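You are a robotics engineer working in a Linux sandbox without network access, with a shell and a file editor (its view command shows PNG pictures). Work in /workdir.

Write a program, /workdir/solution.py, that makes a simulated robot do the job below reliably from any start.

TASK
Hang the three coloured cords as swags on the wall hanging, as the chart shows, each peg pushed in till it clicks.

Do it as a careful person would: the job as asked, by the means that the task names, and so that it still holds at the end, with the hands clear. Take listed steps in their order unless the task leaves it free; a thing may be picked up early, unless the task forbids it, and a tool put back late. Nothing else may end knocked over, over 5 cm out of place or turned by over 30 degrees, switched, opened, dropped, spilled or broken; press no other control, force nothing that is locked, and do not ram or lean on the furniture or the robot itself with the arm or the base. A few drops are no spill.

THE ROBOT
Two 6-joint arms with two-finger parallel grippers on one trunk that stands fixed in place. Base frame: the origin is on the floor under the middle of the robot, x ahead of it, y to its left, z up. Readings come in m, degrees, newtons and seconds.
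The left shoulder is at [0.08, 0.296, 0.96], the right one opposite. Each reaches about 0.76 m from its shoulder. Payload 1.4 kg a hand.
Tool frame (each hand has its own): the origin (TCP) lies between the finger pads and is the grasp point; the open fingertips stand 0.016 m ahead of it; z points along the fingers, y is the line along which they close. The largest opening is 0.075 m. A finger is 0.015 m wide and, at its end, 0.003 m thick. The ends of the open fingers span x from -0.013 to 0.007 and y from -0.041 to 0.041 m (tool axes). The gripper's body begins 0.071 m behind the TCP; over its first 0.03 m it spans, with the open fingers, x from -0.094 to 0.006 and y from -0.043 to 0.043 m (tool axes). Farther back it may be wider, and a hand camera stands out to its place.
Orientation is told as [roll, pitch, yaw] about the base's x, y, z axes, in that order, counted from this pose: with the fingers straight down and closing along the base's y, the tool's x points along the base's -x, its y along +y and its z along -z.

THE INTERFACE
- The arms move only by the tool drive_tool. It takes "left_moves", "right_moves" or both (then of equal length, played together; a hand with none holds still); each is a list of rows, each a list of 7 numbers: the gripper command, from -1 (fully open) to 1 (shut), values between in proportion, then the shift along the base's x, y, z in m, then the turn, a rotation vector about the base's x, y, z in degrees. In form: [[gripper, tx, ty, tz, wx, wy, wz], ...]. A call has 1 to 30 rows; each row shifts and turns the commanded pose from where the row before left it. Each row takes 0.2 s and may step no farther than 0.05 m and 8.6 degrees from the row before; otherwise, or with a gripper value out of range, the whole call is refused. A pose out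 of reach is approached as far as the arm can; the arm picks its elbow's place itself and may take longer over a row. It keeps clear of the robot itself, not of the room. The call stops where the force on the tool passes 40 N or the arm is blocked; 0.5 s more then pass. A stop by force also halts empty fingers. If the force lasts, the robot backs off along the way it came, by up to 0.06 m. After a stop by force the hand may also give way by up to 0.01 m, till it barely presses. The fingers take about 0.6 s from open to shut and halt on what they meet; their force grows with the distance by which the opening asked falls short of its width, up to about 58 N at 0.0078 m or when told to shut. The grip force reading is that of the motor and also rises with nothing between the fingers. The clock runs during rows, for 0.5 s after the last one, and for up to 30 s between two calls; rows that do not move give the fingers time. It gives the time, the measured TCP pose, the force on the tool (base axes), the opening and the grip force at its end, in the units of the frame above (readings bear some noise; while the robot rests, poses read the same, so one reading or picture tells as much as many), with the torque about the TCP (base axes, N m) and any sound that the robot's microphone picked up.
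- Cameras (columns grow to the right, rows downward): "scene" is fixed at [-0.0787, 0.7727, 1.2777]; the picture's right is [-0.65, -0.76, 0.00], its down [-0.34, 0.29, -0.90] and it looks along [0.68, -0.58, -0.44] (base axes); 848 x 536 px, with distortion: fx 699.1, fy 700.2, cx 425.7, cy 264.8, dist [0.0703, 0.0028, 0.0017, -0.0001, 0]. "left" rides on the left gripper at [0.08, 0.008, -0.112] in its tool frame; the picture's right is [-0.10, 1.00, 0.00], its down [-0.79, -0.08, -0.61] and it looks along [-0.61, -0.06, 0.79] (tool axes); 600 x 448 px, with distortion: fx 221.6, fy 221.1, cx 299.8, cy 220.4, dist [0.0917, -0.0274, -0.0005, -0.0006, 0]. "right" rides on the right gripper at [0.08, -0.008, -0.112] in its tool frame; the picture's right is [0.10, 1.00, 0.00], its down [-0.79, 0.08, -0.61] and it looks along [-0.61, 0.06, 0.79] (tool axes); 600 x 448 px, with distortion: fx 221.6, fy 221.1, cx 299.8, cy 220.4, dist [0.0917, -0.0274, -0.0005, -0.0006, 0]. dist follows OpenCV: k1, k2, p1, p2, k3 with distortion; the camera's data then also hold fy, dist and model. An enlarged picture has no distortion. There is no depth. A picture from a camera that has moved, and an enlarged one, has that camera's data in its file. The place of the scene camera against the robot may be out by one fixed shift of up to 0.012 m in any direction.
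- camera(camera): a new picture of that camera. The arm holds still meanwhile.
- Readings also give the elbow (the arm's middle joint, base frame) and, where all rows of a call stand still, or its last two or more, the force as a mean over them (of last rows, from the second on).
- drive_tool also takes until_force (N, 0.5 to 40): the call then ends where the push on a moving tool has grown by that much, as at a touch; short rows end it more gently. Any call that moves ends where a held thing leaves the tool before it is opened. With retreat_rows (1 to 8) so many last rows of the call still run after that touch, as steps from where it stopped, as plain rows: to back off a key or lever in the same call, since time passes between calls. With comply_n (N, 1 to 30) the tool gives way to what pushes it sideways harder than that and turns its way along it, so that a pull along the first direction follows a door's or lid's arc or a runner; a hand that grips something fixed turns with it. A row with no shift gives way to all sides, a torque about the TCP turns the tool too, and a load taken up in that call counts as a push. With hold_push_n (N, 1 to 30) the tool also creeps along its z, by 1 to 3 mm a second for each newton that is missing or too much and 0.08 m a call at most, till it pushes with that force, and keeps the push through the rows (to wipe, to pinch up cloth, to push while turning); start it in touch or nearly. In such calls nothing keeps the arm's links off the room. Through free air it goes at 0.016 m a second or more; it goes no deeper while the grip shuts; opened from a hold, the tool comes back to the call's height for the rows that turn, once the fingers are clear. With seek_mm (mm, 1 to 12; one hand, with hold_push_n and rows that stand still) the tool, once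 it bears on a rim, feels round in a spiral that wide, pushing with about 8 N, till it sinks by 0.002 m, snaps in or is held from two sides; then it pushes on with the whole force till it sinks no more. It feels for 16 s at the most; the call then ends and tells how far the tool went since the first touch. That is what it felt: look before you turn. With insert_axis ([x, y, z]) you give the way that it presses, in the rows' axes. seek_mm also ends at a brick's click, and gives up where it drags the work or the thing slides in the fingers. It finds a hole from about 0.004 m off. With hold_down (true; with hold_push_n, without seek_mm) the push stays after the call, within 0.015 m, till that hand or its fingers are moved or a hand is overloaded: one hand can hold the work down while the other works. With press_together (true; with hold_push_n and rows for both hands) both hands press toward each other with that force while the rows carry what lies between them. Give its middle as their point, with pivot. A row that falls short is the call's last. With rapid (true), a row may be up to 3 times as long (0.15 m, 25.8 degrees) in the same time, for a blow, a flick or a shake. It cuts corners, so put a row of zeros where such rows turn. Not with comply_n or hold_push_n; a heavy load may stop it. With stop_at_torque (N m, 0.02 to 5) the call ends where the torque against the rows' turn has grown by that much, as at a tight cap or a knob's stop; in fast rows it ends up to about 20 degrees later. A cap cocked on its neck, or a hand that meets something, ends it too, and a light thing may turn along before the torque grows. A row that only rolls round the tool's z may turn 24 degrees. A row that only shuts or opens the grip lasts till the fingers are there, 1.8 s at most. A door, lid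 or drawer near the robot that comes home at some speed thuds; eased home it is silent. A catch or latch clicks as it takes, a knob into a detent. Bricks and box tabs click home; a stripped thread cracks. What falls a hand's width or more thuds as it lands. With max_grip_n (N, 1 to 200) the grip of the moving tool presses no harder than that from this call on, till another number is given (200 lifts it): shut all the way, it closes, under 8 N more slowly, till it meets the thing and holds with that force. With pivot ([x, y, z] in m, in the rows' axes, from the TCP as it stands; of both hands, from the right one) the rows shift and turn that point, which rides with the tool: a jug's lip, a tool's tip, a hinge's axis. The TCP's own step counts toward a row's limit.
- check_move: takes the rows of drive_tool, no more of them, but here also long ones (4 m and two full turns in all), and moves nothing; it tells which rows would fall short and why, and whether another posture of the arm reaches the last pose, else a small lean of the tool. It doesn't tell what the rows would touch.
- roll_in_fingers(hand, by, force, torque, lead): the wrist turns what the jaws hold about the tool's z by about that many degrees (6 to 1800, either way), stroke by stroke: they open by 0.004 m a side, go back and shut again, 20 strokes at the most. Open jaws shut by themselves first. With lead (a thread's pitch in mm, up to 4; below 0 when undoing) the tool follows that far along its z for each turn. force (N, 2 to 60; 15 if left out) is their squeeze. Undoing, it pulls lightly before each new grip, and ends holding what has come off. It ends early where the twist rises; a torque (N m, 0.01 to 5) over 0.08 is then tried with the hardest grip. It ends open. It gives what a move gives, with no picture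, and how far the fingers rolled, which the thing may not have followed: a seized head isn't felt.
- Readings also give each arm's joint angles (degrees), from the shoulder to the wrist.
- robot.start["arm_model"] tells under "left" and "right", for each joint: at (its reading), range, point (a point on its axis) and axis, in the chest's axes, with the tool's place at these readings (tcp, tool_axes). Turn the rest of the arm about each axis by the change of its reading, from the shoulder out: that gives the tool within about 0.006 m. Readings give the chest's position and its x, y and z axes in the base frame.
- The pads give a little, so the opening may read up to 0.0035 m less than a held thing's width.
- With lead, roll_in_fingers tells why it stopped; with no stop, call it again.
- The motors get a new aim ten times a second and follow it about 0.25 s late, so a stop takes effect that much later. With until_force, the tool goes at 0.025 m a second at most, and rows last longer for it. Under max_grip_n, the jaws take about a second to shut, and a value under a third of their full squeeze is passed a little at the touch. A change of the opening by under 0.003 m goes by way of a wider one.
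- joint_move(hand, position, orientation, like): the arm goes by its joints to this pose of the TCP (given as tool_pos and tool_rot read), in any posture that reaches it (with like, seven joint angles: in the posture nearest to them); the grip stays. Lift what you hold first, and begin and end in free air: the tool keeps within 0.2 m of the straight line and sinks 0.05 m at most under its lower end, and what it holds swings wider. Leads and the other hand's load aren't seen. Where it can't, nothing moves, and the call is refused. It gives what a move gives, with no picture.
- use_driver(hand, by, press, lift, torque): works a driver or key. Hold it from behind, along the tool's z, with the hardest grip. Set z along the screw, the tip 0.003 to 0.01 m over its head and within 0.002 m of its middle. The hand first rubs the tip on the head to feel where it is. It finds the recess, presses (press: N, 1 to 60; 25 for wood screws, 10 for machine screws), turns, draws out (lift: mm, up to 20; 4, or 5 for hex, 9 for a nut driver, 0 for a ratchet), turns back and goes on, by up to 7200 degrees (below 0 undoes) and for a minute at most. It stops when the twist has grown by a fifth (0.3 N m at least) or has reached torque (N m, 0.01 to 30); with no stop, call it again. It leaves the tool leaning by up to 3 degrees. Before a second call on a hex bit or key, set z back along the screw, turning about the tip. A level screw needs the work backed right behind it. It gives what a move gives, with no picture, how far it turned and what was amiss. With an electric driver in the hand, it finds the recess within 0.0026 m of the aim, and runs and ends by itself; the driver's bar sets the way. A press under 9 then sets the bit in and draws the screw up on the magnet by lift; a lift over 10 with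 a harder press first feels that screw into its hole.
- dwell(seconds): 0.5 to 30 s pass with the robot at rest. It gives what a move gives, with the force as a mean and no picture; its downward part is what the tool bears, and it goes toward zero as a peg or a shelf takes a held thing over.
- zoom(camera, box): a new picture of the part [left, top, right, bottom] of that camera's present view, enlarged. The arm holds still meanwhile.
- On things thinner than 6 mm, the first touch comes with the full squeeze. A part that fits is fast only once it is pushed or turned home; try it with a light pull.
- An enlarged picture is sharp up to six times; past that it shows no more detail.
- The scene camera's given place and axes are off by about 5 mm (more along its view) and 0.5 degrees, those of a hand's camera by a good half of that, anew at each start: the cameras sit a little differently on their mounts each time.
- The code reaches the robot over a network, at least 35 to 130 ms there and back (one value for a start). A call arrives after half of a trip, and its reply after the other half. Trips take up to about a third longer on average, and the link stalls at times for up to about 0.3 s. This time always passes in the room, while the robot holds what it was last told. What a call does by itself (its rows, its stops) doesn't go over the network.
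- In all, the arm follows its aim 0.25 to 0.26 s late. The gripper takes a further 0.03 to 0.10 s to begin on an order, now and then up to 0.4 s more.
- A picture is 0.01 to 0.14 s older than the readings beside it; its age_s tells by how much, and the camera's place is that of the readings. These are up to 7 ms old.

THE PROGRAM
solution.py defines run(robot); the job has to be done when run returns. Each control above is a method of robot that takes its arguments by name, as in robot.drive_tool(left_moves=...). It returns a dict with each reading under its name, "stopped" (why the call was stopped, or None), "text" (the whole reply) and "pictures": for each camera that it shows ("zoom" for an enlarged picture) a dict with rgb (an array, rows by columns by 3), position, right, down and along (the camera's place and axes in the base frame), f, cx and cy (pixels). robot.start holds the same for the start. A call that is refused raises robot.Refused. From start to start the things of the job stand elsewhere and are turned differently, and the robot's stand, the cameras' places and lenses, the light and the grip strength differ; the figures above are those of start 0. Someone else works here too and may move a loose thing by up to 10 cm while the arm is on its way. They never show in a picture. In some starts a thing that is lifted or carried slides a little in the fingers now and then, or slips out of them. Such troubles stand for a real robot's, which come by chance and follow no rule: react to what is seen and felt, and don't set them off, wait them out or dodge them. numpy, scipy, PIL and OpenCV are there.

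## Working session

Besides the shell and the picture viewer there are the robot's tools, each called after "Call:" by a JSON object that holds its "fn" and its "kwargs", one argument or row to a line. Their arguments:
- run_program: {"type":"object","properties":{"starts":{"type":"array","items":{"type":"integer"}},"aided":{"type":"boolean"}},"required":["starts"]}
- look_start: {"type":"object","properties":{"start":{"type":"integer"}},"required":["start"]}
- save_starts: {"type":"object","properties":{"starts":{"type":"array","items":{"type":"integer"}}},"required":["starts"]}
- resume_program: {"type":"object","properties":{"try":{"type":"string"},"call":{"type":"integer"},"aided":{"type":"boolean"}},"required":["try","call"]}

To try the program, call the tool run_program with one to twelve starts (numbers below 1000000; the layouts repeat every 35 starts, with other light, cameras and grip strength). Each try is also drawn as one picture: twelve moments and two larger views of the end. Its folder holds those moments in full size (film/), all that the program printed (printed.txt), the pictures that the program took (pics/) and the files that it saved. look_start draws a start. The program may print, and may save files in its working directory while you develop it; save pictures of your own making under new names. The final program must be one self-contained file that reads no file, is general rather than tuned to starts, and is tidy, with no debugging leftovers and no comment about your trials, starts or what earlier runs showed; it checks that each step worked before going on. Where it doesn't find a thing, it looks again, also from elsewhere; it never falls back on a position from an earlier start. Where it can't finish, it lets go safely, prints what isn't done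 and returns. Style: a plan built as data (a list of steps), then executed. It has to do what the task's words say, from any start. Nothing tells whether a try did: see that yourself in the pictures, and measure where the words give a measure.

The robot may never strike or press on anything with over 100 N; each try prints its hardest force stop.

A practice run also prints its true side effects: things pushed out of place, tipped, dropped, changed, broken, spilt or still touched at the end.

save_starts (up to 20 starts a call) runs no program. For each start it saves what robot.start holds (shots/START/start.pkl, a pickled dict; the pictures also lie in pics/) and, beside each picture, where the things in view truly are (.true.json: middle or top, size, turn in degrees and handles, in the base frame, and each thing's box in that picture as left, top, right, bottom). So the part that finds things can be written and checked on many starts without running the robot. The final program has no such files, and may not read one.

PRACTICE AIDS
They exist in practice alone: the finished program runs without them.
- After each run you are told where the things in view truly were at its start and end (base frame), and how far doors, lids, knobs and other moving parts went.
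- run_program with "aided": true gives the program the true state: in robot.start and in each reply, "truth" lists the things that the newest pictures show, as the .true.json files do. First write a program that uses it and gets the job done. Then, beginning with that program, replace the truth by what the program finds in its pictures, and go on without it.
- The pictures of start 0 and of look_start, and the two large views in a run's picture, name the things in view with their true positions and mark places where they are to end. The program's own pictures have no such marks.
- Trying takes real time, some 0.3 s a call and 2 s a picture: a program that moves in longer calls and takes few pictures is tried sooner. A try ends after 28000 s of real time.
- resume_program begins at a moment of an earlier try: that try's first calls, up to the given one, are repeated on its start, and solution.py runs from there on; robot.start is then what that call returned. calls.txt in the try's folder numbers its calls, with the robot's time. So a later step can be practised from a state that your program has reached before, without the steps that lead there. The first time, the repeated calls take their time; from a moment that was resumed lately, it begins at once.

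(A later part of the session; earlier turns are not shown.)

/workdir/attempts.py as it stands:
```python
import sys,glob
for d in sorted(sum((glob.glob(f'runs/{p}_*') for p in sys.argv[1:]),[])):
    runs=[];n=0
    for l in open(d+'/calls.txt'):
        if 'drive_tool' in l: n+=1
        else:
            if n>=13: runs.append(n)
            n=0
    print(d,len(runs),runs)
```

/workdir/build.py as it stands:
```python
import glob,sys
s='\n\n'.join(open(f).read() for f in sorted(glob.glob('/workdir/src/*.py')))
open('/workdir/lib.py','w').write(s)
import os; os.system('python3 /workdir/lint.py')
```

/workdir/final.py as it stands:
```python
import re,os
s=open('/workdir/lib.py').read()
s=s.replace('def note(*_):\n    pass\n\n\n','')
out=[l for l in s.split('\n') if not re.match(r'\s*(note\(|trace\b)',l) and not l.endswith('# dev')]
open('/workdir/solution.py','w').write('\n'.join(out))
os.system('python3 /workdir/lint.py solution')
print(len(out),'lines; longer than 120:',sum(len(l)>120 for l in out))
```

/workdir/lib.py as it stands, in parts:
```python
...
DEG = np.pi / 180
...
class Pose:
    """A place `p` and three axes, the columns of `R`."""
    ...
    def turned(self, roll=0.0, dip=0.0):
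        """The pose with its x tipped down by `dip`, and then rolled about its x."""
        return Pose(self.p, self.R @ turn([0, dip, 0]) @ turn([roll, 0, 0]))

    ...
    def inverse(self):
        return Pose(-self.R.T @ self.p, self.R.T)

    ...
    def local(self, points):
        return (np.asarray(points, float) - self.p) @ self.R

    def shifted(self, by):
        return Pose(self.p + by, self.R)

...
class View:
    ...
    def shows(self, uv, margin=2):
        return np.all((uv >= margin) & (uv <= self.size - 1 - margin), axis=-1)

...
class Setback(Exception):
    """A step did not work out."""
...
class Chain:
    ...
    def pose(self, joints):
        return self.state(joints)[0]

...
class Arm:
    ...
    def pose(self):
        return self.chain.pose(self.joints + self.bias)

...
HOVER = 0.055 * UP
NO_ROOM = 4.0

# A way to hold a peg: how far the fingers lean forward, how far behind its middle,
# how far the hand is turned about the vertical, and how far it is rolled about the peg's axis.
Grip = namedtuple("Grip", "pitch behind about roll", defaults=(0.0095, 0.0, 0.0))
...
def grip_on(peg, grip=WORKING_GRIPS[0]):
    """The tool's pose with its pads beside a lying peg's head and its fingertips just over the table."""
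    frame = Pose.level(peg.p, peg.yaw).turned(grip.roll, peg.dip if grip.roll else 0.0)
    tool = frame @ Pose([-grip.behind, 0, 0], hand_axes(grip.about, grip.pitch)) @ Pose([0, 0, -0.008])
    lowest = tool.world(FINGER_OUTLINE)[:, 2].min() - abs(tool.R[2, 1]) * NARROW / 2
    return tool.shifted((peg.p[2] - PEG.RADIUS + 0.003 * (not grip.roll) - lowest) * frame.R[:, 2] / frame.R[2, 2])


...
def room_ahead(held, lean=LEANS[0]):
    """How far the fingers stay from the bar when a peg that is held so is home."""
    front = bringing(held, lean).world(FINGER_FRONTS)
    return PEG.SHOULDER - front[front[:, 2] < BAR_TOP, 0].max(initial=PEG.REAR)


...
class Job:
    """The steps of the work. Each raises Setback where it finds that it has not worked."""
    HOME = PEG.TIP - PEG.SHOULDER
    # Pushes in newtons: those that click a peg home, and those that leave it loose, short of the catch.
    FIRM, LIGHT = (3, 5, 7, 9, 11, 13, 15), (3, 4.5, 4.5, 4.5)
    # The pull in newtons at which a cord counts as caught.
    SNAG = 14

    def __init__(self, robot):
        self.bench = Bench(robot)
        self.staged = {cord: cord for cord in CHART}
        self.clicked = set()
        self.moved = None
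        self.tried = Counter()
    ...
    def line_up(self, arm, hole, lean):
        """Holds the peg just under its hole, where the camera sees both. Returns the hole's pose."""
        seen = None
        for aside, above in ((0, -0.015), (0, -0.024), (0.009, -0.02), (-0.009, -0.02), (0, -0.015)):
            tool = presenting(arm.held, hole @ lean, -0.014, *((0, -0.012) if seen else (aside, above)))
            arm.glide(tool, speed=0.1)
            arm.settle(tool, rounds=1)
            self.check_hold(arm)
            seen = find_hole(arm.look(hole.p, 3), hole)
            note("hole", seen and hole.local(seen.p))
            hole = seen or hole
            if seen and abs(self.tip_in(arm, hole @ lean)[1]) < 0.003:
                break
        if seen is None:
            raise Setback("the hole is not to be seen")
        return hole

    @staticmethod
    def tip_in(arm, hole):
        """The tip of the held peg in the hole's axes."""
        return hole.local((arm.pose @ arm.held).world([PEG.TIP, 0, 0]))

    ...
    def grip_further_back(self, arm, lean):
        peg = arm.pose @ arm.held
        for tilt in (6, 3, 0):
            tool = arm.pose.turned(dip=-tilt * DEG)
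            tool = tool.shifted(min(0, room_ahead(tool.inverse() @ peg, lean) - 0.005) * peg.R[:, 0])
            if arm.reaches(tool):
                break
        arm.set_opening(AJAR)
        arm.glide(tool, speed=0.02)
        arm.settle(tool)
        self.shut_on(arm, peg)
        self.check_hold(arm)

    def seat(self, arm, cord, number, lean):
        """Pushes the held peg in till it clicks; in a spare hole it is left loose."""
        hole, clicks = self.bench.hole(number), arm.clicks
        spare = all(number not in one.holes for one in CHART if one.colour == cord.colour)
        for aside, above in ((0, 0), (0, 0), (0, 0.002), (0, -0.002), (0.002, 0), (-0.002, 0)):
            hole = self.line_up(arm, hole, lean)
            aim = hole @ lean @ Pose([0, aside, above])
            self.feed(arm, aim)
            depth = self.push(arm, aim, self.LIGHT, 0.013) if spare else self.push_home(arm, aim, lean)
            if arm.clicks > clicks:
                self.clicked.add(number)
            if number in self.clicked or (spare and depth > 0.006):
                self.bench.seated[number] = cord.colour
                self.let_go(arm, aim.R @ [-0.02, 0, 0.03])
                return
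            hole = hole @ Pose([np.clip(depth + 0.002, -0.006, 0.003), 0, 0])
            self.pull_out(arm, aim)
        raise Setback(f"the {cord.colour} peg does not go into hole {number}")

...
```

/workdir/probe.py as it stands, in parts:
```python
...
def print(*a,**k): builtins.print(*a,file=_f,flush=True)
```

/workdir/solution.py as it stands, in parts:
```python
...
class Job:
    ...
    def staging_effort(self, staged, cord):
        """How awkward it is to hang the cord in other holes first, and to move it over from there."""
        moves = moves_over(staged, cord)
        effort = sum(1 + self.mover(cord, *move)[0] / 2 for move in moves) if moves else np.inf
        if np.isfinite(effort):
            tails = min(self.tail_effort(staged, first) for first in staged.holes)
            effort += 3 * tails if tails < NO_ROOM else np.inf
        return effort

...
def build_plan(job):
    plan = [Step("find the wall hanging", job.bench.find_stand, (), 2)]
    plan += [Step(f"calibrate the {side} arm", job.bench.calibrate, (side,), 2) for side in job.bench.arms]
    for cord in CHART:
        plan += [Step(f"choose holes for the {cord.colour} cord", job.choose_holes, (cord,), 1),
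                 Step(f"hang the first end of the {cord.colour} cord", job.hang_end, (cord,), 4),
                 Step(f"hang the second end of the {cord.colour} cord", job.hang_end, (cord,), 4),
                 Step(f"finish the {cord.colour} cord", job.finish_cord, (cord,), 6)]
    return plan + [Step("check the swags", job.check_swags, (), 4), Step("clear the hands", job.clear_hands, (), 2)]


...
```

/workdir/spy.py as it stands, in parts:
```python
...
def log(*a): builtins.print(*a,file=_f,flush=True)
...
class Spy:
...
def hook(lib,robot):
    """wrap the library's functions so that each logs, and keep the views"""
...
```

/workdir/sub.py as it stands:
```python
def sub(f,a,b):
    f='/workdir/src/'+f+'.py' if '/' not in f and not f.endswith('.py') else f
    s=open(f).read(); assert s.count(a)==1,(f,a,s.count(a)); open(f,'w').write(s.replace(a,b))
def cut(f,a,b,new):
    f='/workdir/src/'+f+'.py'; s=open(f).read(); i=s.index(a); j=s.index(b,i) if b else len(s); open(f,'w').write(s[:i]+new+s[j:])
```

```bash
cd /workdir && cat > e7.py <<'E'
from sub import *
sub('i_job','''        """Holds the peg just under its hole, where the camera sees both. Returns the hole's pose."""
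        seen = None
''','''        """Holds the peg just under its hole, where the camera sees both. Returns the hole's pose, if it shows."""
        seen = found = None
''')
sub('i_job','''            hole = seen or hole
            if seen and abs(self.tip_in(arm, hole @ lean)[1]) < 0.003:
                break
        if seen is None:
            raise Setback("the hole is not to be seen")
        return hole
''','''            hole, found = seen or hole, seen or found
            if seen and abs(self.tip_in(arm, hole @ lean)[1]) < 0.003:
                break
        return found
''')
sub('i_job','''        peg = arm.pose @ arm.held
        for tilt in (6, 3, 0):
            tool = arm.pose.turned(dip=-tilt * DEG)
            tool = tool.shifted(min(0, room_ahead(tool.inverse() @ peg, lean) - 0.005) * peg.R[:, 0])
''','''        """Takes a new hold of the started peg, one that leaves the fingers more room before the bar."""
        peg = arm.pose @ arm.held
        further = np.clip(arm.held.local(PADS)[0] + 0.018, 0, 0.005)
        for tilt in (6, 3, 0) if arm.held.R[2, 0] < np.sin(44 * DEG) else (0,):
            tool = arm.pose.turned(dip=-tilt * DEG)
            tool = tool.shifted(min(-further, room_ahead(tool.inverse() @ peg, lean) - 0.005) * peg.R[:, 0])
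''')
sub('i_job','''@ Pose([0, 0, -0.008])
''','''@ Pose(-PADS)
''')
sub('i_job','''NO_ROOM = 4.0
''','''NO_ROOM = 4.0
# Where the pads bear on a peg, in tool axes.
PADS = np.array([0.0, 0.0, 0.008])
''')
sub('i_job','''        for aside, above in ((0, 0), (0, 0), (0, 0.002), (0, -0.002), (0.002, 0), (-0.002, 0)):
            hole = self.line_up(arm, hole, lean)
''','''        for misses, (aside, above) in enumerate(self.AIMS):
            seen = self.line_up(arm, hole, lean)
            if seen is None and not misses:
                raise Setback(f"hole {number} is not to be seen")
            hole = seen or hole
''')
sub('i_job','''    # The pull in newtons at which''','''    # Where the pin is aimed (aside, above) from the hole as seen, one try after another.
    AIMS = 0.002 * np.array([(0, 0), (0, 0), (0, 1), (0, -1), (1, 0), (-1, 0), (1, 1), (-1, 1), (1, -1), (-1, -1)])
    # The pull in newtons at which''')
E
python3 e7.py && python3 build.py && cat > stub_mount.py <<'E'
import sys; sys.path.insert(0,'/workdir')
import lib, traceback
from spy import *
def run(robot):
    ff=lib.fit_fingers
    def bad(V,w):
        t,q=ff(V,w); return t.shifted(np.array([0.0039,0.0006,-0.0078])),q
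    lib.fit_fingers=bad
    robot=Spy(robot); hook(lib,robot)
    try: lib.run(robot)
    except Exception: log('!! CRASH',traceback.format_exc()); print('CRASH')
E
cp stub_mount.py solution.py
```

```text
(no output)
```

Call:
{"fn": "run_program", "kwargs": {
  "starts": [810,762],
  "aided": true
}}

```text
start 810: the program ran to its end; ended at 489 s after 339 calls; force stops 0; side effects: none; picture: runs/056_start810/film.png
truly, at the start (base frame, m): orange swag cord middle [0.362, 0.387, 0.725]; orange cord peg middle [0.444, 0.381, 0.73], turned -125.0 degrees; orange cord peg middle [0.395, 0.312, 0.73], turned -125.0 degrees; green swag cord middle [0.57, -0.127, 0.735]; green cord peg middle [0.629, -0.118, 0.73], turned -128.0 degrees; green cord peg middle [0.577, -0.184, 0.73], turned -128.0 degrees; yellow swag cord middle [0.418, -0.323, 0.724]; yellow cord peg middle [0.471, -0.225, 0.73], turned -66.0 degrees; yellow cord peg middle [0.526, -0.349, 0.73], turned -66.0 degrees; brown kit mailer left front ear middle [0.373, -0.616, 0.721], turned to -0.0 degrees (shut 90.0, open 0.0); brown kit mailer left inner wall middle [0.455, -0.543, 0.721], turned to 0.0 degrees (shut 90.0, open 0.0); brown kit mailer left wall top middle [0.455, -0.575, 0.721], turned to 0.0 degrees (shut 90.0, open 0.0); brown kit mailer left outer wall middle [0.455, -0.607, 0.721], turned to -0.0 degrees (shut 90.0, open 0.0); bead tin middle [0.535, -0.46, 0.73], turned -90.0 degrees; brown kit mailer front wall middle [0.372, -0.73, 0.721], turned to 0.0 degrees (shut 90.0, open 0.0); brown kit mailer left back ear middle [0.537, -0.616, 0.721], turned to 0.0 degrees (shut 90.0, open 0.0)
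truly, at the end (base frame, m): orange swag cord middle [0.395, 0.15, 0.81]; orange cord peg middle [0.457, 0.214, 0.825], turned -90.0 degrees; orange cord peg middle [0.457, 0.082, 0.825], turned -90.0 degrees; yellow swag cord middle [0.386, 0.058, 0.809]; yellow cord peg middle [0.457, 0.17, 0.825], turned -90.0 degrees; yellow cord peg middle [0.457, -0.05, 0.825], turned -90.0 degrees; brown kit mailer left front ear middle [0.373, -0.616, 0.721], turned to -0.0 degrees (shut 90.0, open 0.0); brown kit mailer left inner wall middle [0.455, -0.543, 0.721], turned to 0.0 degrees (shut 90.0, open 0.0); brown kit mailer left wall top middle [0.455, -0.575, 0.721], turned to 0.0 degrees (shut 90.0, open 0.0); brown kit mailer left outer wall middle [0.455, -0.607, 0.721], turned to -0.0 degrees (shut 90.0, open 0.0); bead tin middle [0.535, -0.46, 0.73], turned -90.0 degrees; brown kit mailer front wall middle [0.372, -0.73, 0.721], turned to 0.0 degrees (shut 90.0, open 0.0); brown kit mailer left back ear middle [0.537, -0.616, 0.721], turned to 0.0 degrees (shut 90.0, open 0.0)
truly, parts that move: brown kit mailer left front ear turns from 90 (shut) to 0 (open) degrees: -0 at the start, -0 to -0 on the way, -0 at the end; brown kit mailer left inner wall turns from 90 (shut) to 0 (open) degrees: 0 at the start, 0 to 0 on the way, 0 at the end; brown kit mailer left wall top turns from 90 (shut) to 0 (open) degrees: 0 at the start, 0 to 0 on the way, 0 at the end; brown kit mailer left outer wall turns from 90 (shut) to 0 (open) degrees: -0 at the start, -0 to -0 on the way, -0 at the end; brown kit mailer front wall turns from 90 (shut) to 0 (open) degrees: 0 at the start, 0 to 0 on the way, 0 at the end; brown kit mailer left back ear turns from 90 (shut) to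 0 (open) degrees: 0 at the start, 0 to 0 on the way, 0 at the end; brown kit mailer left lid wing turns from 90 (shut) to 0 (open) degrees: 0 at the start, 0 to 0 on the way, 0 at the end
All three swags hang, and every peg has clicked.

start 762: the program ran to its end; ended at 435 s after 314 calls; force stops 0; side effects: none; picture: runs/056_start762/film.png
truly, at the start (base frame, m): orange swag cord middle [0.435, 0.485, 0.725]; orange cord peg middle [0.493, 0.543, 0.73], turned -76.0 degrees; orange cord peg middle [0.514, 0.462, 0.73], turned -76.0 degrees; green swag cord middle [0.655, -0.023, 0.725]; green cord peg middle [0.718, 0.029, 0.73], turned -82.0 degrees; green cord peg middle [0.73, -0.054, 0.73], turned -82.0 degrees; yellow swag cord middle [0.428, -0.182, 0.724]; yellow cord peg middle [0.528, -0.134, 0.73], turned -102.0 degrees; yellow cord peg middle [0.5, -0.267, 0.73], turned -102.0 degrees; brown kit mailer left front ear middle [0.423, -0.516, 0.721], turned to -0.0 degrees (shut 90.0, open 0.0); brown kit mailer left inner wall middle [0.505, -0.443, 0.721], turned to 0.0 degrees (shut 90.0, open 0.0); brown kit mailer left wall top middle [0.505, -0.475, 0.721], turned to 0.0 degrees (shut 90.0, open 0.0); brown kit mailer left outer wall middle [0.505, -0.507, 0.721], turned to -0.0 degrees (shut 90.0, open 0.0); brown kit mailer front wall middle [0.422, -0.63, 0.721], turned to 0.0 degrees (shut 90.0, open 0.0); bead tin middle [0.585, -0.36, 0.73], turned -90.0 degrees; brown kit mailer middle [0.505, -0.63, 0.721], turned -90.0 degrees
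truly, at the end (base frame, m): orange swag cord middle [0.444, 0.249, 0.811]; orange cord peg middle [0.506, 0.314, 0.825], turned -90.0 degrees; orange cord peg middle [0.507, 0.182, 0.825], turned -90.0 degrees; green swag cord middle [0.445, 0.071, 0.81]; green cord peg middle [0.507, 0.138, 0.825], turned -90.0 degrees; green cord peg middle [0.507, 0.006, 0.825], turned -90.0 degrees; yellow swag cord middle [0.435, 0.162, 0.811]; yellow cord peg middle [0.507, 0.27, 0.825], turned -90.0 degrees; yellow cord peg middle [0.507, 0.05, 0.825], turned -90.0 degrees; brown kit mailer left front ear middle [0.423, -0.516, 0.721], turned to -0.0 degrees (shut 90.0, open 0.0); brown kit mailer front wall middle [0.422, -0.63, 0.721], turned to 0.0 degrees (shut 90.0, open 0.0); brown kit mailer left wall top middle [0.505, -0.475, 0.721], turned to 0.0 degrees (shut 90.0, open 0.0); brown kit mailer left outer wall middle [0.505, -0.507, 0.721], turned to -0.0 degrees (shut 90.0, open 0.0); brown kit mailer left inner wall middle [0.505, -0.443, 0.721], turned to 0.0 degrees (shut 90.0, open 0.0); brown kit mailer middle [0.505, -0.63, 0.721], turned -90.0 degrees; brown kit mailer right front ear middle [0.423, -0.744, 0.721], turned to -0.0 degrees (shut 90.0, open 0.0)
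truly, parts that move: brown kit mailer left front ear turns from 90 (shut) to 0 (open) degrees: -0 at the start, -0 to -0 on the way, -0 at the end; brown kit mailer left inner wall turns from 90 (shut) to 0 (open) degrees: 0 at the start, 0 to 0 on the way, 0 at the end; brown kit mailer left wall top turns from 90 (shut) to 0 (open) degrees: 0 at the start, 0 to 0 on the way, 0 at the end; brown kit mailer left outer wall turns from 90 (shut) to 0 (open) degrees: -0 at the start, -0 to -0 on the way, -0 at the end; brown kit mailer front wall turns from 90 (shut) to 0 (open) degrees: 0 at the start, 0 to 0 on the way, 0 at the end; brown kit mailer right front ear turns from 90 (shut) to 0 (open) degrees: -0 at the start, -0 to -0 on the way, -0 at the end; brown kit mailer left back ear turns from 90 (shut) to 0 (open) degrees: 0 at the start, 0 to 0 on the way, 0 at the end; brown kit mailer left lid wing turns from 90 (shut) to 0 (open) degrees: 0 at the start, 0 to 0 on the way, 0 at the end
All three swags hang, and every peg has clicked.
```

```bash
cd /workdir && cp safe_053.py solution.py; python3 attempts.py 056; for s in 810 762; do grep -h "=====\|room\| push \|PRINT\|CRASH" runs/056_start$s/log.txt | sed 's/relaxed.*//; s/hang the //; s/end of the //' | cut -c1-110; done
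```

```text
runs/056_start762 6 [19, 18, 22, 19, 23, 18]
runs/056_start810 6 [18, 18, 23, 22, 23, 21]
===== first orange cord 26
   57 80s room 0.007
   63 90s push 3 5.3  5 9.5  7 14.9  9 20.7 * 11 22.1 * 
===== second orange cord 65
   92 126s room 0.006
   98 136s push 3 5.8  5 9.6  7 15.2  9 20.8 * 11 21.3 * 
===== first green cord 100
   151 218s room 0.003
   159 234s push 3 7.7  5 11.6  7 13.4  9 15.7  11 16.4  13 17.1  15 17.5  
   165 240s room 0.0094
   170 248s push 3 14.8  5 15.7  7 17.2 * 9 19.3 * 
===== second green cord 172
   200 289s room 0.004
   208 304s push 3 11.1  5 14.0  7 15.6  9 18.6  11 19.3  13 19.7  15 20.3  
   213 309s room 0.0099
   219 320s push 3 16.7  5 17.2  7 18.1  9 20.8 * 11 21.6 * 
===== first yellow cord 221
   261 381s room 0.0043
   269 396s push 3 8.8  5 11.9  7 14.3  9 17.3  11 17.9  13 18.4  15 18.9  
   275 403s room 0.0108
   280 411s push 3 16.1  5 17.0  7 18.5 * 9 19.9 * 
===== second yellow cord 282
   310 451s room 0.003
   318 466s push 3 9.0  5 13.3  7 16.0  9 18.6  11 19.1  13 19.5  15 20.0  
   323 471s room 0.011
   328 480s push 3 17.4  5 17.9  7 20.2 * 9 21.6 * 
   !! PRINT 339 All three swags hang, and every peg has clicked.
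===== first orange cord 26
   62 80s room 0.006
   68 90s push 3 10.4  5 13.6  7 15.5  9 20.5 * 11 21.2 * 
===== second orange cord 70
   97 125s room 0.008
   103 135s push 3 9.2  5 13.6  7 16.0  9 21.2 * 11 21.6 * 
===== first green cord 105
   155 215s room 0.0044
   163 230s push 3 10.9  5 13.2  7 20.8  9 23.4  11 24.1  13 25.7  15 26.6  
   169 236s room 0.0111
   176 249s push 3 23.7  5 24.2  7 24.8  9 26.1  11 28.1 * 13 29.4 * 
===== second green cord 178
   205 286s room 0.0061
   212 298s push 3 9.9  5 11.0  7 15.8  9 22.3  11 27.6 * 13 28.1 * 
===== first yellow cord 214
   251 356s room 0.0075
   259 371s push 3 10.4  5 13.8  7 16.5  9 19.7  11 20.3  13 20.7  15 21.4  
   265 377s room 0.0117
   270 385s push 3 18.4  5 18.8  7 20.7 * 9 21.8 * 
===== second yellow cord 272
   297 416s room 0.0066
   303 426s push 3 10.2  5 13.9  7 16.3  9 21.0 * 11 21.6 * 
   !! PRINT 314 All three swags hang, and every peg has clicked.
```

```bash
cd /workdir && python3 final.py && cp solution.py cand_057.py && rm -rf src_057 && cp -r src src_057 && grep -n "note(\|open(\|pickle\|truth\|/workdir" solution.py; grep -n "^import\|^from" solution.py; python3 -c "import solution; print('imports ok')"; awk 'length>120' solution.py | wc -l; diff safe_053.py solution.py | grep -c '^[<>]'
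```

```text
1865 lines; longer than 120: 0
7:from collections import Counter, namedtuple
8:from contextlib import suppress
9:from itertools import combinations, islice, product, takewhile
11:import cv2
12:import numpy as np
13:from scipy import ndimage
14:from scipy.optimize import least_squares
15:from scipy.spatial.transform import Rotation
imports ok
0
73
```

Call:
{"fn": "run_program", "kwargs": {
  "starts": [1400,1404,1409,1411,1413,1416,1417,1418,1420,1421,1422,1410]
}}

```text
start 1400: the program ran to its end; ended at 429 s after 297 calls; force stops 0; side effects: none; picture: runs/057_start1400/film.png
truly, at the start (base frame, m): orange swag cord middle [0.477, 0.506, 0.725]; orange cord peg middle [0.55, 0.543, 0.73], turned -94.0 degrees; orange cord peg middle [0.544, 0.459, 0.73], turned -94.0 degrees; green swag cord middle [0.672, -0.079, 0.725]; green cord peg middle [0.751, -0.062, 0.73], turned -108.0 degrees; green cord peg middle [0.725, -0.141, 0.73], turned -109.0 degrees; yellow swag cord middle [0.566, -0.117, 0.724]; yellow cord peg middle [0.67, -0.071, 0.73], turned -100.0 degrees; yellow cord peg middle [0.635, -0.201, 0.73], turned -103.0 degrees; brown kit mailer left front ear middle [0.423, -0.466, 0.721], turned to -0.0 degrees (shut 90.0, open 0.0); brown kit mailer front wall middle [0.422, -0.58, 0.721], turned to 0.0 degrees (shut 90.0, open 0.0); brown kit mailer left wall top middle [0.505, -0.425, 0.721], turned to 0.0 degrees (shut 90.0, open 0.0); brown kit mailer left inner wall middle [0.505, -0.393, 0.721], turned to 0.0 degrees (shut 90.0, open 0.0); brown kit mailer left outer wall middle [0.505, -0.457, 0.721], turned to -0.0 degrees (shut 90.0, open 0.0); brown kit mailer middle [0.505, -0.58, 0.721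], turned -90.0 degrees; brown kit mailer left back ear middle [0.587, -0.466, 0.721], turned to 0.0 degrees (shut 90.0, open 0.0)
truly, at the end (base frame, m): orange swag cord middle [0.445, 0.3, 0.811]; orange cord peg middle [0.507, 0.364, 0.825], turned -90.0 degrees; orange cord peg middle [0.507, 0.232, 0.825], turned -90.0 degrees; green swag cord middle [0.443, 0.116, 0.825]; green cord peg middle [0.507, 0.188, 0.825], turned -89.0 degrees; green cord peg middle [0.507, 0.056, 0.825], turned -90.0 degrees; yellow swag cord middle [0.436, 0.212, 0.808]; yellow cord peg middle [0.507, 0.32, 0.825], turned -90.0 degrees; yellow cord peg middle [0.507, 0.1, 0.825], turned -91.0 degrees; brown kit mailer left front ear middle [0.423, -0.466, 0.721], turned to -0.0 degrees (shut 90.0, open 0.0); brown kit mailer front wall middle [0.422, -0.58, 0.721], turned to 0.0 degrees (shut 90.0, open 0.0); brown kit mailer left outer wall middle [0.505, -0.457, 0.721], turned to -0.0 degrees (shut 90.0, open 0.0); brown kit mailer left wall top middle [0.505, -0.425, 0.721], turned to 0.0 degrees (shut 90.0, open 0.0); brown kit mailer middle [0.505, -0.58, 0.721], turned -90.0 degrees; brown kit mailer left inner wall middle [0.505, -0.393, 0.721], turned to 0.0 degrees (shut 90.0, open 0.0); brown kit mailer right front ear middle [0.423, -0.694, 0.721], turned to -0.0 degrees (shut 90.0, open 0.0)
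truly, parts that move: brown kit mailer left front ear turns from 90 (shut) to 0 (open) degrees: -0 at the start, -0 to -0 on the way, -0 at the end; brown kit mailer front wall turns from 90 (shut) to 0 (open) degrees: 0 at the start, 0 to 0 on the way, 0 at the end; brown kit mailer left wall top turns from 90 (shut) to 0 (open) degrees: 0 at the start, 0 to 0 on the way, 0 at the end; brown kit mailer left inner wall turns from 90 (shut) to 0 (open) degrees: 0 at the start, 0 to 0 on the way, 0 at the end; brown kit mailer left outer wall turns from 90 (shut) to 0 (open) degrees: -0 at the start, -0 to -0 on the way, -0 at the end; brown kit mailer left back ear turns from 90 (shut) to 0 (open) degrees: 0 at the start, 0 to 0 on the way, 0 at the end; brown kit mailer right front ear turns from 90 (shut) to 0 (open) degrees: -0 at the start, -0 to -0 on the way, -0 at the end; brown kit mailer left lid wing turns from 90 (shut) to 0 (open) degrees: 0 at the start, 0 to 0 on the way, 0 at the end
All three swags hang, and every peg has clicked.

start 1404: the program ran to its end; ended at 381 s after 262 calls; force stops 0; side effects: none; picture: runs/057_start1404/film.png
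truly, at the start (base frame, m): orange swag cord middle [0.485, 0.491, 0.725]; orange cord peg middle [0.566, 0.496, 0.73], turned -117.0 degrees; orange cord peg middle [0.528, 0.421, 0.73], turned -117.0 degrees; green swag cord middle [0.603, -0.104, 0.725]; green cord peg middle [0.677, -0.071, 0.73], turned -97.0 degrees; green cord peg middle [0.668, -0.154, 0.73], turned -97.0 degrees; yellow swag cord middle [0.375, -0.267, 0.724]; yellow cord peg middle [0.434, -0.173, 0.73], turned -70.0 degrees; yellow cord peg middle [0.481, -0.301, 0.73], turned -70.0 degrees; bead tin middle [0.535, -0.41, 0.73], turned -90.0 degrees
truly, at the end (base frame, m): orange swag cord middle [0.394, 0.2, 0.811]; orange cord peg middle [0.457, 0.264, 0.825], turned -90.0 degrees; orange cord peg middle [0.457, 0.132, 0.825], turned -91.0 degrees; green swag cord middle [0.394, 0.02, 0.811]; green cord peg middle [0.457, 0.088, 0.825], turned -90.0 degrees; green cord peg middle [0.457, -0.044, 0.825], turned -90.0 degrees; yellow swag cord middle [0.385, 0.108, 0.811]; yellow cord peg middle [0.457, 0.22, 0.825], turned -90.0 degrees; yellow cord peg middle [0.457, 0.0, 0.825], turned -90.0 degrees; brown kit mailer left front ear middle [0.373, -0.566, 0.721], turned to -0.0 degrees (shut 90.0, open 0.0); brown kit mailer left inner wall middle [0.455, -0.493, 0.721], turned to 0.0 degrees (shut 90.0, open 0.0); brown kit mailer left wall top middle [0.455, -0.525, 0.721], turned to 0.0 degrees (shut 90.0, open 0.0); brown kit mailer left outer wall middle [0.455, -0.557, 0.721], turned to -0.0 degrees (shut 90.0, open 0.0); brown kit mailer front wall middle [0.372, -0.68, 0.721], turned to 0.0 degrees (shut 90.0, open 0.0); bead tin middle [0.535, -0.41, 0.73], turned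 -90.0 degrees; brown kit mailer middle [0.455, -0.68, 0.721], turned -90.0 degrees
truly, parts that move: brown kit mailer left front ear turns from 90 (shut) to 0 (open) degrees: -0 at the start, -0 to -0 on the way, -0 at the end; brown kit mailer left inner wall turns from 90 (shut) to 0 (open) degrees: 0 at the start, 0 to 0 on the way, 0 at the end; brown kit mailer left wall top turns from 90 (shut) to 0 (open) degrees: 0 at the start, 0 to 0 on the way, 0 at the end; brown kit mailer left outer wall turns from 90 (shut) to 0 (open) degrees: -0 at the start, -0 to -0 on the way, -0 at the end; brown kit mailer front wall turns from 90 (shut) to 0 (open) degrees: 0 at the start, 0 to 0 on the way, 0 at the end; brown kit mailer left back ear turns from 90 (shut) to 0 (open) degrees: 0 at the start, 0 to 0 on the way, 0 at the end; brown kit mailer left lid wing turns from 90 (shut) to 0 (open) degrees: 0 at the start, 0 to 0 on the way, 0 at the end
All three swags hang, and every peg has clicked.

start 1409: the program ran to its end; ended at 375 s after 263 calls; force stops 0; side effects: none; picture: runs/057_start1409/film.png
truly, at the start (base frame, m): orange swag cord middle [0.546, 0.223, 0.725]; orange cord peg middle [0.627, 0.238, 0.73], turned -110.0 degrees; orange cord peg middle [0.597, 0.159, 0.73], turned -110.0 degrees; green swag cord middle [0.551, -0.282, 0.725]; green cord peg middle [0.625, -0.246, 0.73], turned -96.0 degrees; green cord peg middle [0.616, -0.329, 0.73], turned -96.0 degrees; yellow swag cord middle [0.336, -0.426, 0.724]; yellow cord peg middle [0.37, -0.32, 0.73], turned -55.0 degrees; yellow cord peg middle [0.448, -0.432, 0.73], turned -55.0 degrees; brown kit mailer left front ear middle [0.373, -0.716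, 0.721], turned to -0.0 degrees (shut 90.0, open 0.0); brown kit mailer left inner wall middle [0.455, -0.643, 0.721], turned to 0.0 degrees (shut 90.0, open 0.0); brown kit mailer left wall top middle [0.455, -0.675, 0.721], turned to 0.0 degrees (shut 90.0, open 0.0); brown kit mailer left outer wall middle [0.455, -0.707, 0.721], turned to -0.0 degrees (shut 90.0, open 0.0); bead tin middle [0.535, -0.56, 0.73], turned -90.0 degrees; brown kit mailer front wall middle [0.372, -0.83, 0.721], turned to 0.0 degrees (shut 90.0, open 0.0)
truly, at the end (base frame, m): orange swag cord middle [0.394, 0.05, 0.812]; orange cord peg middle [0.457, 0.114, 0.825], turned -90.0 degrees; orange cord peg middle [0.457, -0.018, 0.825], turned -90.0 degrees; green swag cord middle [0.395, -0.131, 0.812]; green cord peg middle [0.457, -0.062, 0.825], turned -90.0 degrees; green cord peg middle [0.457, -0.194, 0.825], turned -90.0 degrees; yellow swag cord middle [0.385, -0.042, 0.811]; yellow cord peg middle [0.457, 0.07, 0.825], turned -90.0 degrees; yellow cord peg middle [0.457, -0.15, 0.825], turned -90.0 degrees; brown kit mailer left inner wall middle [0.455, -0.643, 0.721], turned to 0.0 degrees (shut 90.0, open 0.0); brown kit mailer left front ear middle [0.373, -0.716, 0.721], turned to -0.0 degrees (shut 90.0, open 0.0); brown kit mailer left wall top middle [0.455, -0.675, 0.721], turned to 0.0 degrees (shut 90.0, open 0.0); bead tin middle [0.535, -0.56, 0.73], turned -90.0 degrees; brown kit mailer left outer wall middle [0.455, -0.707, 0.721], turned to -0.0 degrees (shut 90.0, open 0.0)
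truly, parts that move: brown kit mailer left front ear turns from 90 (shut) to 0 (open) degrees: -0 at the start, -0 to -0 on the way, -0 at the end; brown kit mailer left inner wall turns from 90 (shut) to 0 (open) degrees: 0 at the start, 0 to 0 on the way, 0 at the end; brown kit mailer left wall top turns from 90 (shut) to 0 (open) degrees: 0 at the start, 0 to 0 on the way, 0 at the end; brown kit mailer left outer wall turns from 90 (shut) to 0 (open) degrees: -0 at the start, -0 to -0 on the way, -0 at the end; brown kit mailer front wall turns from 90 (shut) to 0 (open) degrees: 0 at the start, 0 to 0 on the way, 0 at the end; brown kit mailer left back ear turns from 90 (shut) to 0 (open) degrees: 0 at the start, 0 to 0 on the way, 0 at the end; brown kit mailer left lid wing turns from 90 (shut) to 0 (open) degrees: 0 at the start, 0 to 0 on the way, 0 at the end
All three swags hang, and every peg has clicked.

start 1411: the program ran to its end; ended at 390 s after 272 calls; force stops 0; side effects: none; picture: runs/057_start1411/film.png
truly, at the start (base frame, m): orange swag cord middle [0.409, 0.419, 0.725]; orange cord peg middle [0.467, 0.477, 0.73], turned -76.0 degrees; orange cord peg middle [0.487, 0.395, 0.73], turned -76.0 degrees; green swag cord middle [0.632, -0.148, 0.725]; green cord peg middle [0.7, -0.102, 0.73], turned -86.0 degrees; green cord peg middle [0.705, -0.185, 0.73], turned -86.0 degrees; yellow swag cord middle [0.352, -0.232, 0.723]; yellow cord peg middle [0.432, -0.155, 0.73], turned -84.0 degrees; yellow cord peg middle [0.447, -0.29, 0.73], turned -84.0 degrees; brown kit mailer left front ear middle [0.423, -0.566, 0.721], turned to -0.0 degrees (shut 90.0, open 0.0); brown kit mailer left inner wall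 middle [0.505, -0.493, 0.721], turned to 0.0 degrees (shut 90.0, open 0.0); brown kit mailer left wall top middle [0.505, -0.525, 0.721], turned to 0.0 degrees (shut 90.0, open 0.0); brown kit mailer left outer wall middle [0.505, -0.557, 0.721], turned to -0.0 degrees (shut 90.0, open 0.0); brown kit mailer front wall middle [0.422, -0.68, 0.721], turned to 0.0 degrees (shut 90.0, open 0.0); bead tin middle [0.585, -0.41, 0.73], turned -90.0 degrees; brown kit mailer middle [0.505, -0.68, 0.721], turned -90.0 degrees
truly, at the end (base frame, m): orange swag cord middle [0.444, 0.2, 0.811]; orange cord peg middle [0.507, 0.264, 0.825], turned -90.0 degrees; orange cord peg middle [0.507, 0.132, 0.825], turned -90.0 degrees; green swag cord middle [0.444, 0.02, 0.811]; green cord peg middle [0.507, 0.088, 0.825], turned -91.0 degrees; green cord peg middle [0.507, -0.044, 0.825], turned -90.0 degrees; yellow swag cord middle [0.435, 0.112, 0.811]; yellow cord peg middle [0.507, 0.22, 0.825], turned -90.0 degrees; yellow cord peg middle [0.507, 0.0, 0.825], turned -90.0 degrees; brown kit mailer left front ear middle [0.423, -0.566, 0.721], turned to -0.0 degrees (shut 90.0, open 0.0); brown kit mailer left inner wall middle [0.505, -0.493, 0.721], turned to 0.0 degrees (shut 90.0, open 0.0); brown kit mailer left wall top middle [0.505, -0.525, 0.721], turned to 0.0 degrees (shut 90.0, open 0.0); brown kit mailer left outer wall middle [0.505, -0.557, 0.721], turned to -0.0 degrees (shut 90.0, open 0.0); brown kit mailer front wall middle [0.422, -0.68, 0.721], turned to 0.0 degrees (shut 90.0, open 0.0); brown kit mailer middle [0.505, -0.68, 0.721], turned -90.0 degrees
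truly, parts that move: brown kit mailer left front ear turns from 90 (shut) to 0 (open) degrees: -0 at the start, -0 to -0 on the way, -0 at the end; brown kit mailer left inner wall turns from 90 (shut) to 0 (open) degrees: 0 at the start, 0 to 0 on the way, 0 at the end; brown kit mailer left wall top turns from 90 (shut) to 0 (open) degrees: 0 at the start, 0 to 0 on the way, 0 at the end; brown kit mailer left outer wall turns from 90 (shut) to 0 (open) degrees: -0 at the start, -0 to -0 on the way, -0 at the end; brown kit mailer front wall turns from 90 (shut) to 0 (open) degrees: 0 at the start, 0 to 0 on the way, 0 at the end; brown kit mailer left back ear turns from 90 (shut) to 0 (open) degrees: 0 at the start, 0 to 0 on the way, 0 at the end; brown kit mailer left lid wing turns from 90 (shut) to 0 (open) degrees: 0 at the start, 0 to 0 on the way, 0 at the end
All three swags hang, and every peg has clicked.

start 1413: the program ran to its end; ended at 386 s after 276 calls; force stops 0; side effects: none; picture: runs/057_start1413/film.png
truly, at the start (base frame, m): orange swag cord middle [0.473, 0.434, 0.725]; orange cord peg middle [0.55, 0.462, 0.73], turned -100.0 degrees; orange cord peg middle [0.535, 0.38, 0.73], turned -100.0 degrees; green swag cord middle [0.6, -0.163, 0.725]; green cord peg middle [0.648, -0.229, 0.73], turned -113.0 degrees; yellow swag cord middle [0.338, -0.195, 0.724]; yellow cord peg middle [0.437, -0.145, 0.73], turned -101.0 degrees; yellow cord peg middle [0.411, -0.279, 0.73], turned -101.0 degrees; brown kit mailer left front ear middle [0.373, -0.566, 0.721], turned to -0.0 degrees (shut 90.0, open 0.0); brown kit mailer left inner wall middle [0.455, -0.493, 0.721], turned to 0.0 degrees (shut 90.0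, open 0.0); brown kit mailer left wall top middle [0.455, -0.525, 0.721], turned to 0.0 degrees (shut 90.0, open 0.0); brown kit mailer left outer wall middle [0.455, -0.557, 0.721], turned to -0.0 degrees (shut 90.0, open 0.0); bead tin middle [0.535, -0.41, 0.73], turned -90.0 degrees; brown kit mailer front wall middle [0.372, -0.68, 0.721], turned to 0.0 degrees (shut 90.0, open 0.0); brown kit mailer left back ear middle [0.537, -0.566, 0.721], turned to 0.0 degrees (shut 90.0, open 0.0); brown kit mailer middle [0.455, -0.68, 0.721], turned -90.0 degrees
truly, at the end (base frame, m): orange swag cord middle [0.394, 0.199, 0.812]; orange cord peg middle [0.457, 0.264, 0.825], turned -90.0 degrees; orange cord peg middle [0.457, 0.132, 0.825], turned -90.0 degrees; green swag cord middle [0.394, 0.02, 0.811]; green cord peg middle [0.457, 0.088, 0.825], turned -90.0 degrees; green cord peg middle [0.457, -0.044, 0.825], turned -90.0 degrees; yellow swag cord middle [0.385, 0.112, 0.811]; yellow cord peg middle [0.457, 0.22, 0.825], turned -90.0 degrees; yellow cord peg middle [0.457, 0.0, 0.825], turned -90.0 degrees; brown kit mailer left front ear middle [0.373, -0.566, 0.721], turned to -0.0 degrees (shut 90.0, open 0.0); brown kit mailer left inner wall middle [0.455, -0.493, 0.721], turned to 0.0 degrees (shut 90.0, open 0.0); brown kit mailer left wall top middle [0.455, -0.525, 0.721], turned to 0.0 degrees (shut 90.0, open 0.0); brown kit mailer left outer wall middle [0.455, -0.557, 0.721], turned to -0.0 degrees (shut 90.0, open 0.0); brown kit mailer front wall middle [0.372, -0.68, 0.721], turned to 0.0 degrees (shut 90.0, open 0.0); bead tin middle [0.535, -0.41, 0.73], turned -90.0 degrees; brown kit mailer left back ear middle [0.537, -0.566, 0.721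], turned to 0.0 degrees (shut 90.0, open 0.0)
truly, parts that move: brown kit mailer left front ear turns from 90 (shut) to 0 (open) degrees: -0 at the start, -0 to -0 on the way, -0 at the end; brown kit mailer left inner wall turns from 90 (shut) to 0 (open) degrees: 0 at the start, 0 to 0 on the way, 0 at the end; brown kit mailer left wall top turns from 90 (shut) to 0 (open) degrees: 0 at the start, 0 to 0 on the way, 0 at the end; brown kit mailer left outer wall turns from 90 (shut) to 0 (open) degrees: -0 at the start, -0 to -0 on the way, -0 at the end; brown kit mailer front wall turns from 90 (shut) to 0 (open) degrees: 0 at the start, 0 to 0 on the way, 0 at the end; brown kit mailer left back ear turns from 90 (shut) to 0 (open) degrees: 0 at the start, 0 to 0 on the way, 0 at the end; brown kit mailer left lid wing turns from 90 (shut) to 0 (open) degrees: 0 at the start, 0 to 0 on the way, 0 at the end
All three swags hang, and every peg has clicked.

start 1416: the program ran to its end; ended at 400 s after 264 calls; force stops 0; side effects: none; picture: runs/057_start1416/film.png
truly, at the start (base frame, m): orange swag cord middle [0.331, 0.499, 0.725]; orange cord peg middle [0.381, 0.563, 0.73], turned -69.0 degrees; orange cord peg middle [0.411, 0.485, 0.73], turned -69.0 degrees; green swag cord middle [0.528, -0.1, 0.725]; green cord peg middle [0.606, -0.089, 0.73], turned -111.0 degrees; green cord peg middle [0.576, -0.167, 0.73], turned -111.0 degrees; yellow swag cord middle [0.374, -0.118, 0.724]; yellow cord peg middle [0.483, -0.099, 0.73], turned -118.0 degrees; yellow cord peg middle [0.42, -0.219, 0.73], turned -118.0 degrees; brown kit mailer left front ear middle [0.373, -0.466, 0.721], turned to -0.0 degrees (shut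 90.0, open 0.0); brown kit mailer left inner wall middle [0.455, -0.393, 0.721], turned to 0.0 degrees (shut 90.0, open 0.0); brown kit mailer left wall top middle [0.455, -0.425, 0.721], turned to 0.0 degrees (shut 90.0, open 0.0); brown kit mailer left outer wall middle [0.455, -0.457, 0.721], turned to -0.0 degrees (shut 90.0, open 0.0); brown kit mailer front wall middle [0.372, -0.58, 0.721], turned to 0.0 degrees (shut 90.0, open 0.0); brown kit mailer middle [0.455, -0.58, 0.721], turned -90.0 degrees; bead tin middle [0.535, -0.31, 0.73], turned -90.0 degrees
truly, at the end (base frame, m): orange swag cord middle [0.394, 0.3, 0.812]; orange cord peg middle [0.457, 0.364, 0.825], turned -90.0 degrees; orange cord peg middle [0.457, 0.232, 0.825], turned -90.0 degrees; green swag cord middle [0.395, 0.123, 0.811]; green cord peg middle [0.457, 0.188, 0.825], turned -90.0 degrees; green cord peg middle [0.457, 0.056, 0.825], turned -90.0 degrees; yellow swag cord middle [0.385, 0.212, 0.811]; yellow cord peg middle [0.457, 0.32, 0.825], turned -90.0 degrees; yellow cord peg middle [0.457, 0.1, 0.825], turned -91.0 degrees; brown kit mailer left front ear middle [0.373, -0.466, 0.721], turned to -0.0 degrees (shut 90.0, open 0.0); brown kit mailer front wall middle [0.372, -0.58, 0.721], turned to 0.0 degrees (shut 90.0, open 0.0); brown kit mailer left outer wall middle [0.455, -0.457, 0.721], turned to -0.0 degrees (shut 90.0, open 0.0); brown kit mailer left wall top middle [0.455, -0.425, 0.721], turned to 0.0 degrees (shut 90.0, open 0.0); brown kit mailer left inner wall middle [0.455, -0.393, 0.721], turned to 0.0 degrees (shut 90.0, open 0.0); brown kit mailer middle [0.455, -0.58, 0.721], turned -90.0 degrees; brown kit mailer right front ear middle [0.373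, -0.694, 0.721], turned to -0.0 degrees (shut 90.0, open 0.0)
truly, parts that move: brown kit mailer left front ear turns from 90 (shut) to 0 (open) degrees: -0 at the start, -0 to -0 on the way, -0 at the end; brown kit mailer left inner wall turns from 90 (shut) to 0 (open) degrees: 0 at the start, 0 to 0 on the way, 0 at the end; brown kit mailer left wall top turns from 90 (shut) to 0 (open) degrees: 0 at the start, 0 to 0 on the way, 0 at the end; brown kit mailer left outer wall turns from 90 (shut) to 0 (open) degrees: -0 at the start, -0 to -0 on the way, -0 at the end; brown kit mailer front wall turns from 90 (shut) to 0 (open) degrees: 0 at the start, 0 to 0 on the way, 0 at the end; brown kit mailer right front ear turns from 90 (shut) to 0 (open) degrees: -0 at the start, -0 to -0 on the way, -0 at the end; brown kit mailer left back ear turns from 90 (shut) to 0 (open) degrees: 0 at the start, 0 to 0 on the way, 0 at the end; brown kit mailer left lid wing turns from 90 (shut) to 0 (open) degrees: 0 at the start, 0 to 0 on the way, 0 at the end
All three swags hang, and every peg has clicked.

start 1417: the program ran to its end; ended at 369 s after 259 calls; force stops 0; side effects: none; picture: runs/057_start1417/film.png
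truly, at the start (base frame, m): orange swag cord middle [0.395, 0.245, 0.725]; orange cord peg middle [0.44, 0.314, 0.73], turned -64.0 degrees; orange cord peg middle [0.477, 0.238, 0.73], turned -64.0 degrees; green swag cord middle [0.539, -0.293, 0.725]; green cord peg middle [0.604, -0.241, 0.73], turned -83.0 degrees; green cord peg middle [0.614, -0.325, 0.73], turned -83.0 degrees; yellow swag cord middle [0.402, -0.383, 0.724]; yellow cord peg middle [0.489, -0.313, 0.73], turned -89.0 degrees; yellow cord peg middle [0.492, -0.449, 0.73], turned -89.0 degrees; brown kit mailer left front ear middle [0.373, -0.716, 0.721], turned to -0.0 degrees (shut 90.0, open 0.0); brown kit mailer left inner wall middle [0.455, -0.643, 0.721], turned to 0.0 degrees (shut 90.0, open 0.0); brown kit mailer left wall top middle [0.455, -0.675, 0.721], turned to 0.0 degrees (shut 90.0, open 0.0); bead tin middle [0.535, -0.56, 0.73], turned -90.0 degrees; brown kit mailer left outer wall middle [0.455, -0.707, 0.721], turned to -0.0 degrees (shut 90.0, open 0.0)
truly, at the end (base frame, m): orange swag cord middle [0.395, 0.05, 0.811]; orange cord peg middle [0.457, 0.114, 0.825], turned -90.0 degrees; orange cord peg middle [0.457, -0.018, 0.825], turned -90.0 degrees; green swag cord middle [0.394, -0.131, 0.812]; green cord peg middle [0.457, -0.062, 0.825], turned -90.0 degrees; green cord peg middle [0.457, -0.194, 0.825], turned -90.0 degrees; yellow swag cord middle [0.385, -0.042, 0.811]; yellow cord peg middle [0.457, 0.07, 0.825], turned -90.0 degrees; yellow cord peg middle [0.457, -0.15, 0.825], turned -90.0 degrees; brown kit mailer left inner wall middle [0.455, -0.643, 0.721], turned to 0.0 degrees (shut 90.0, open 0.0); bead tin middle [0.535, -0.56, 0.73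], turned -90.0 degrees; brown kit mailer left front ear middle [0.373, -0.716, 0.721], turned to -0.0 degrees (shut 90.0, open 0.0); brown kit mailer left wall top middle [0.455, -0.675, 0.721], turned to 0.0 degrees (shut 90.0, open 0.0); brown kit mailer left outer wall middle [0.455, -0.707, 0.721], turned to -0.0 degrees (shut 90.0, open 0.0)
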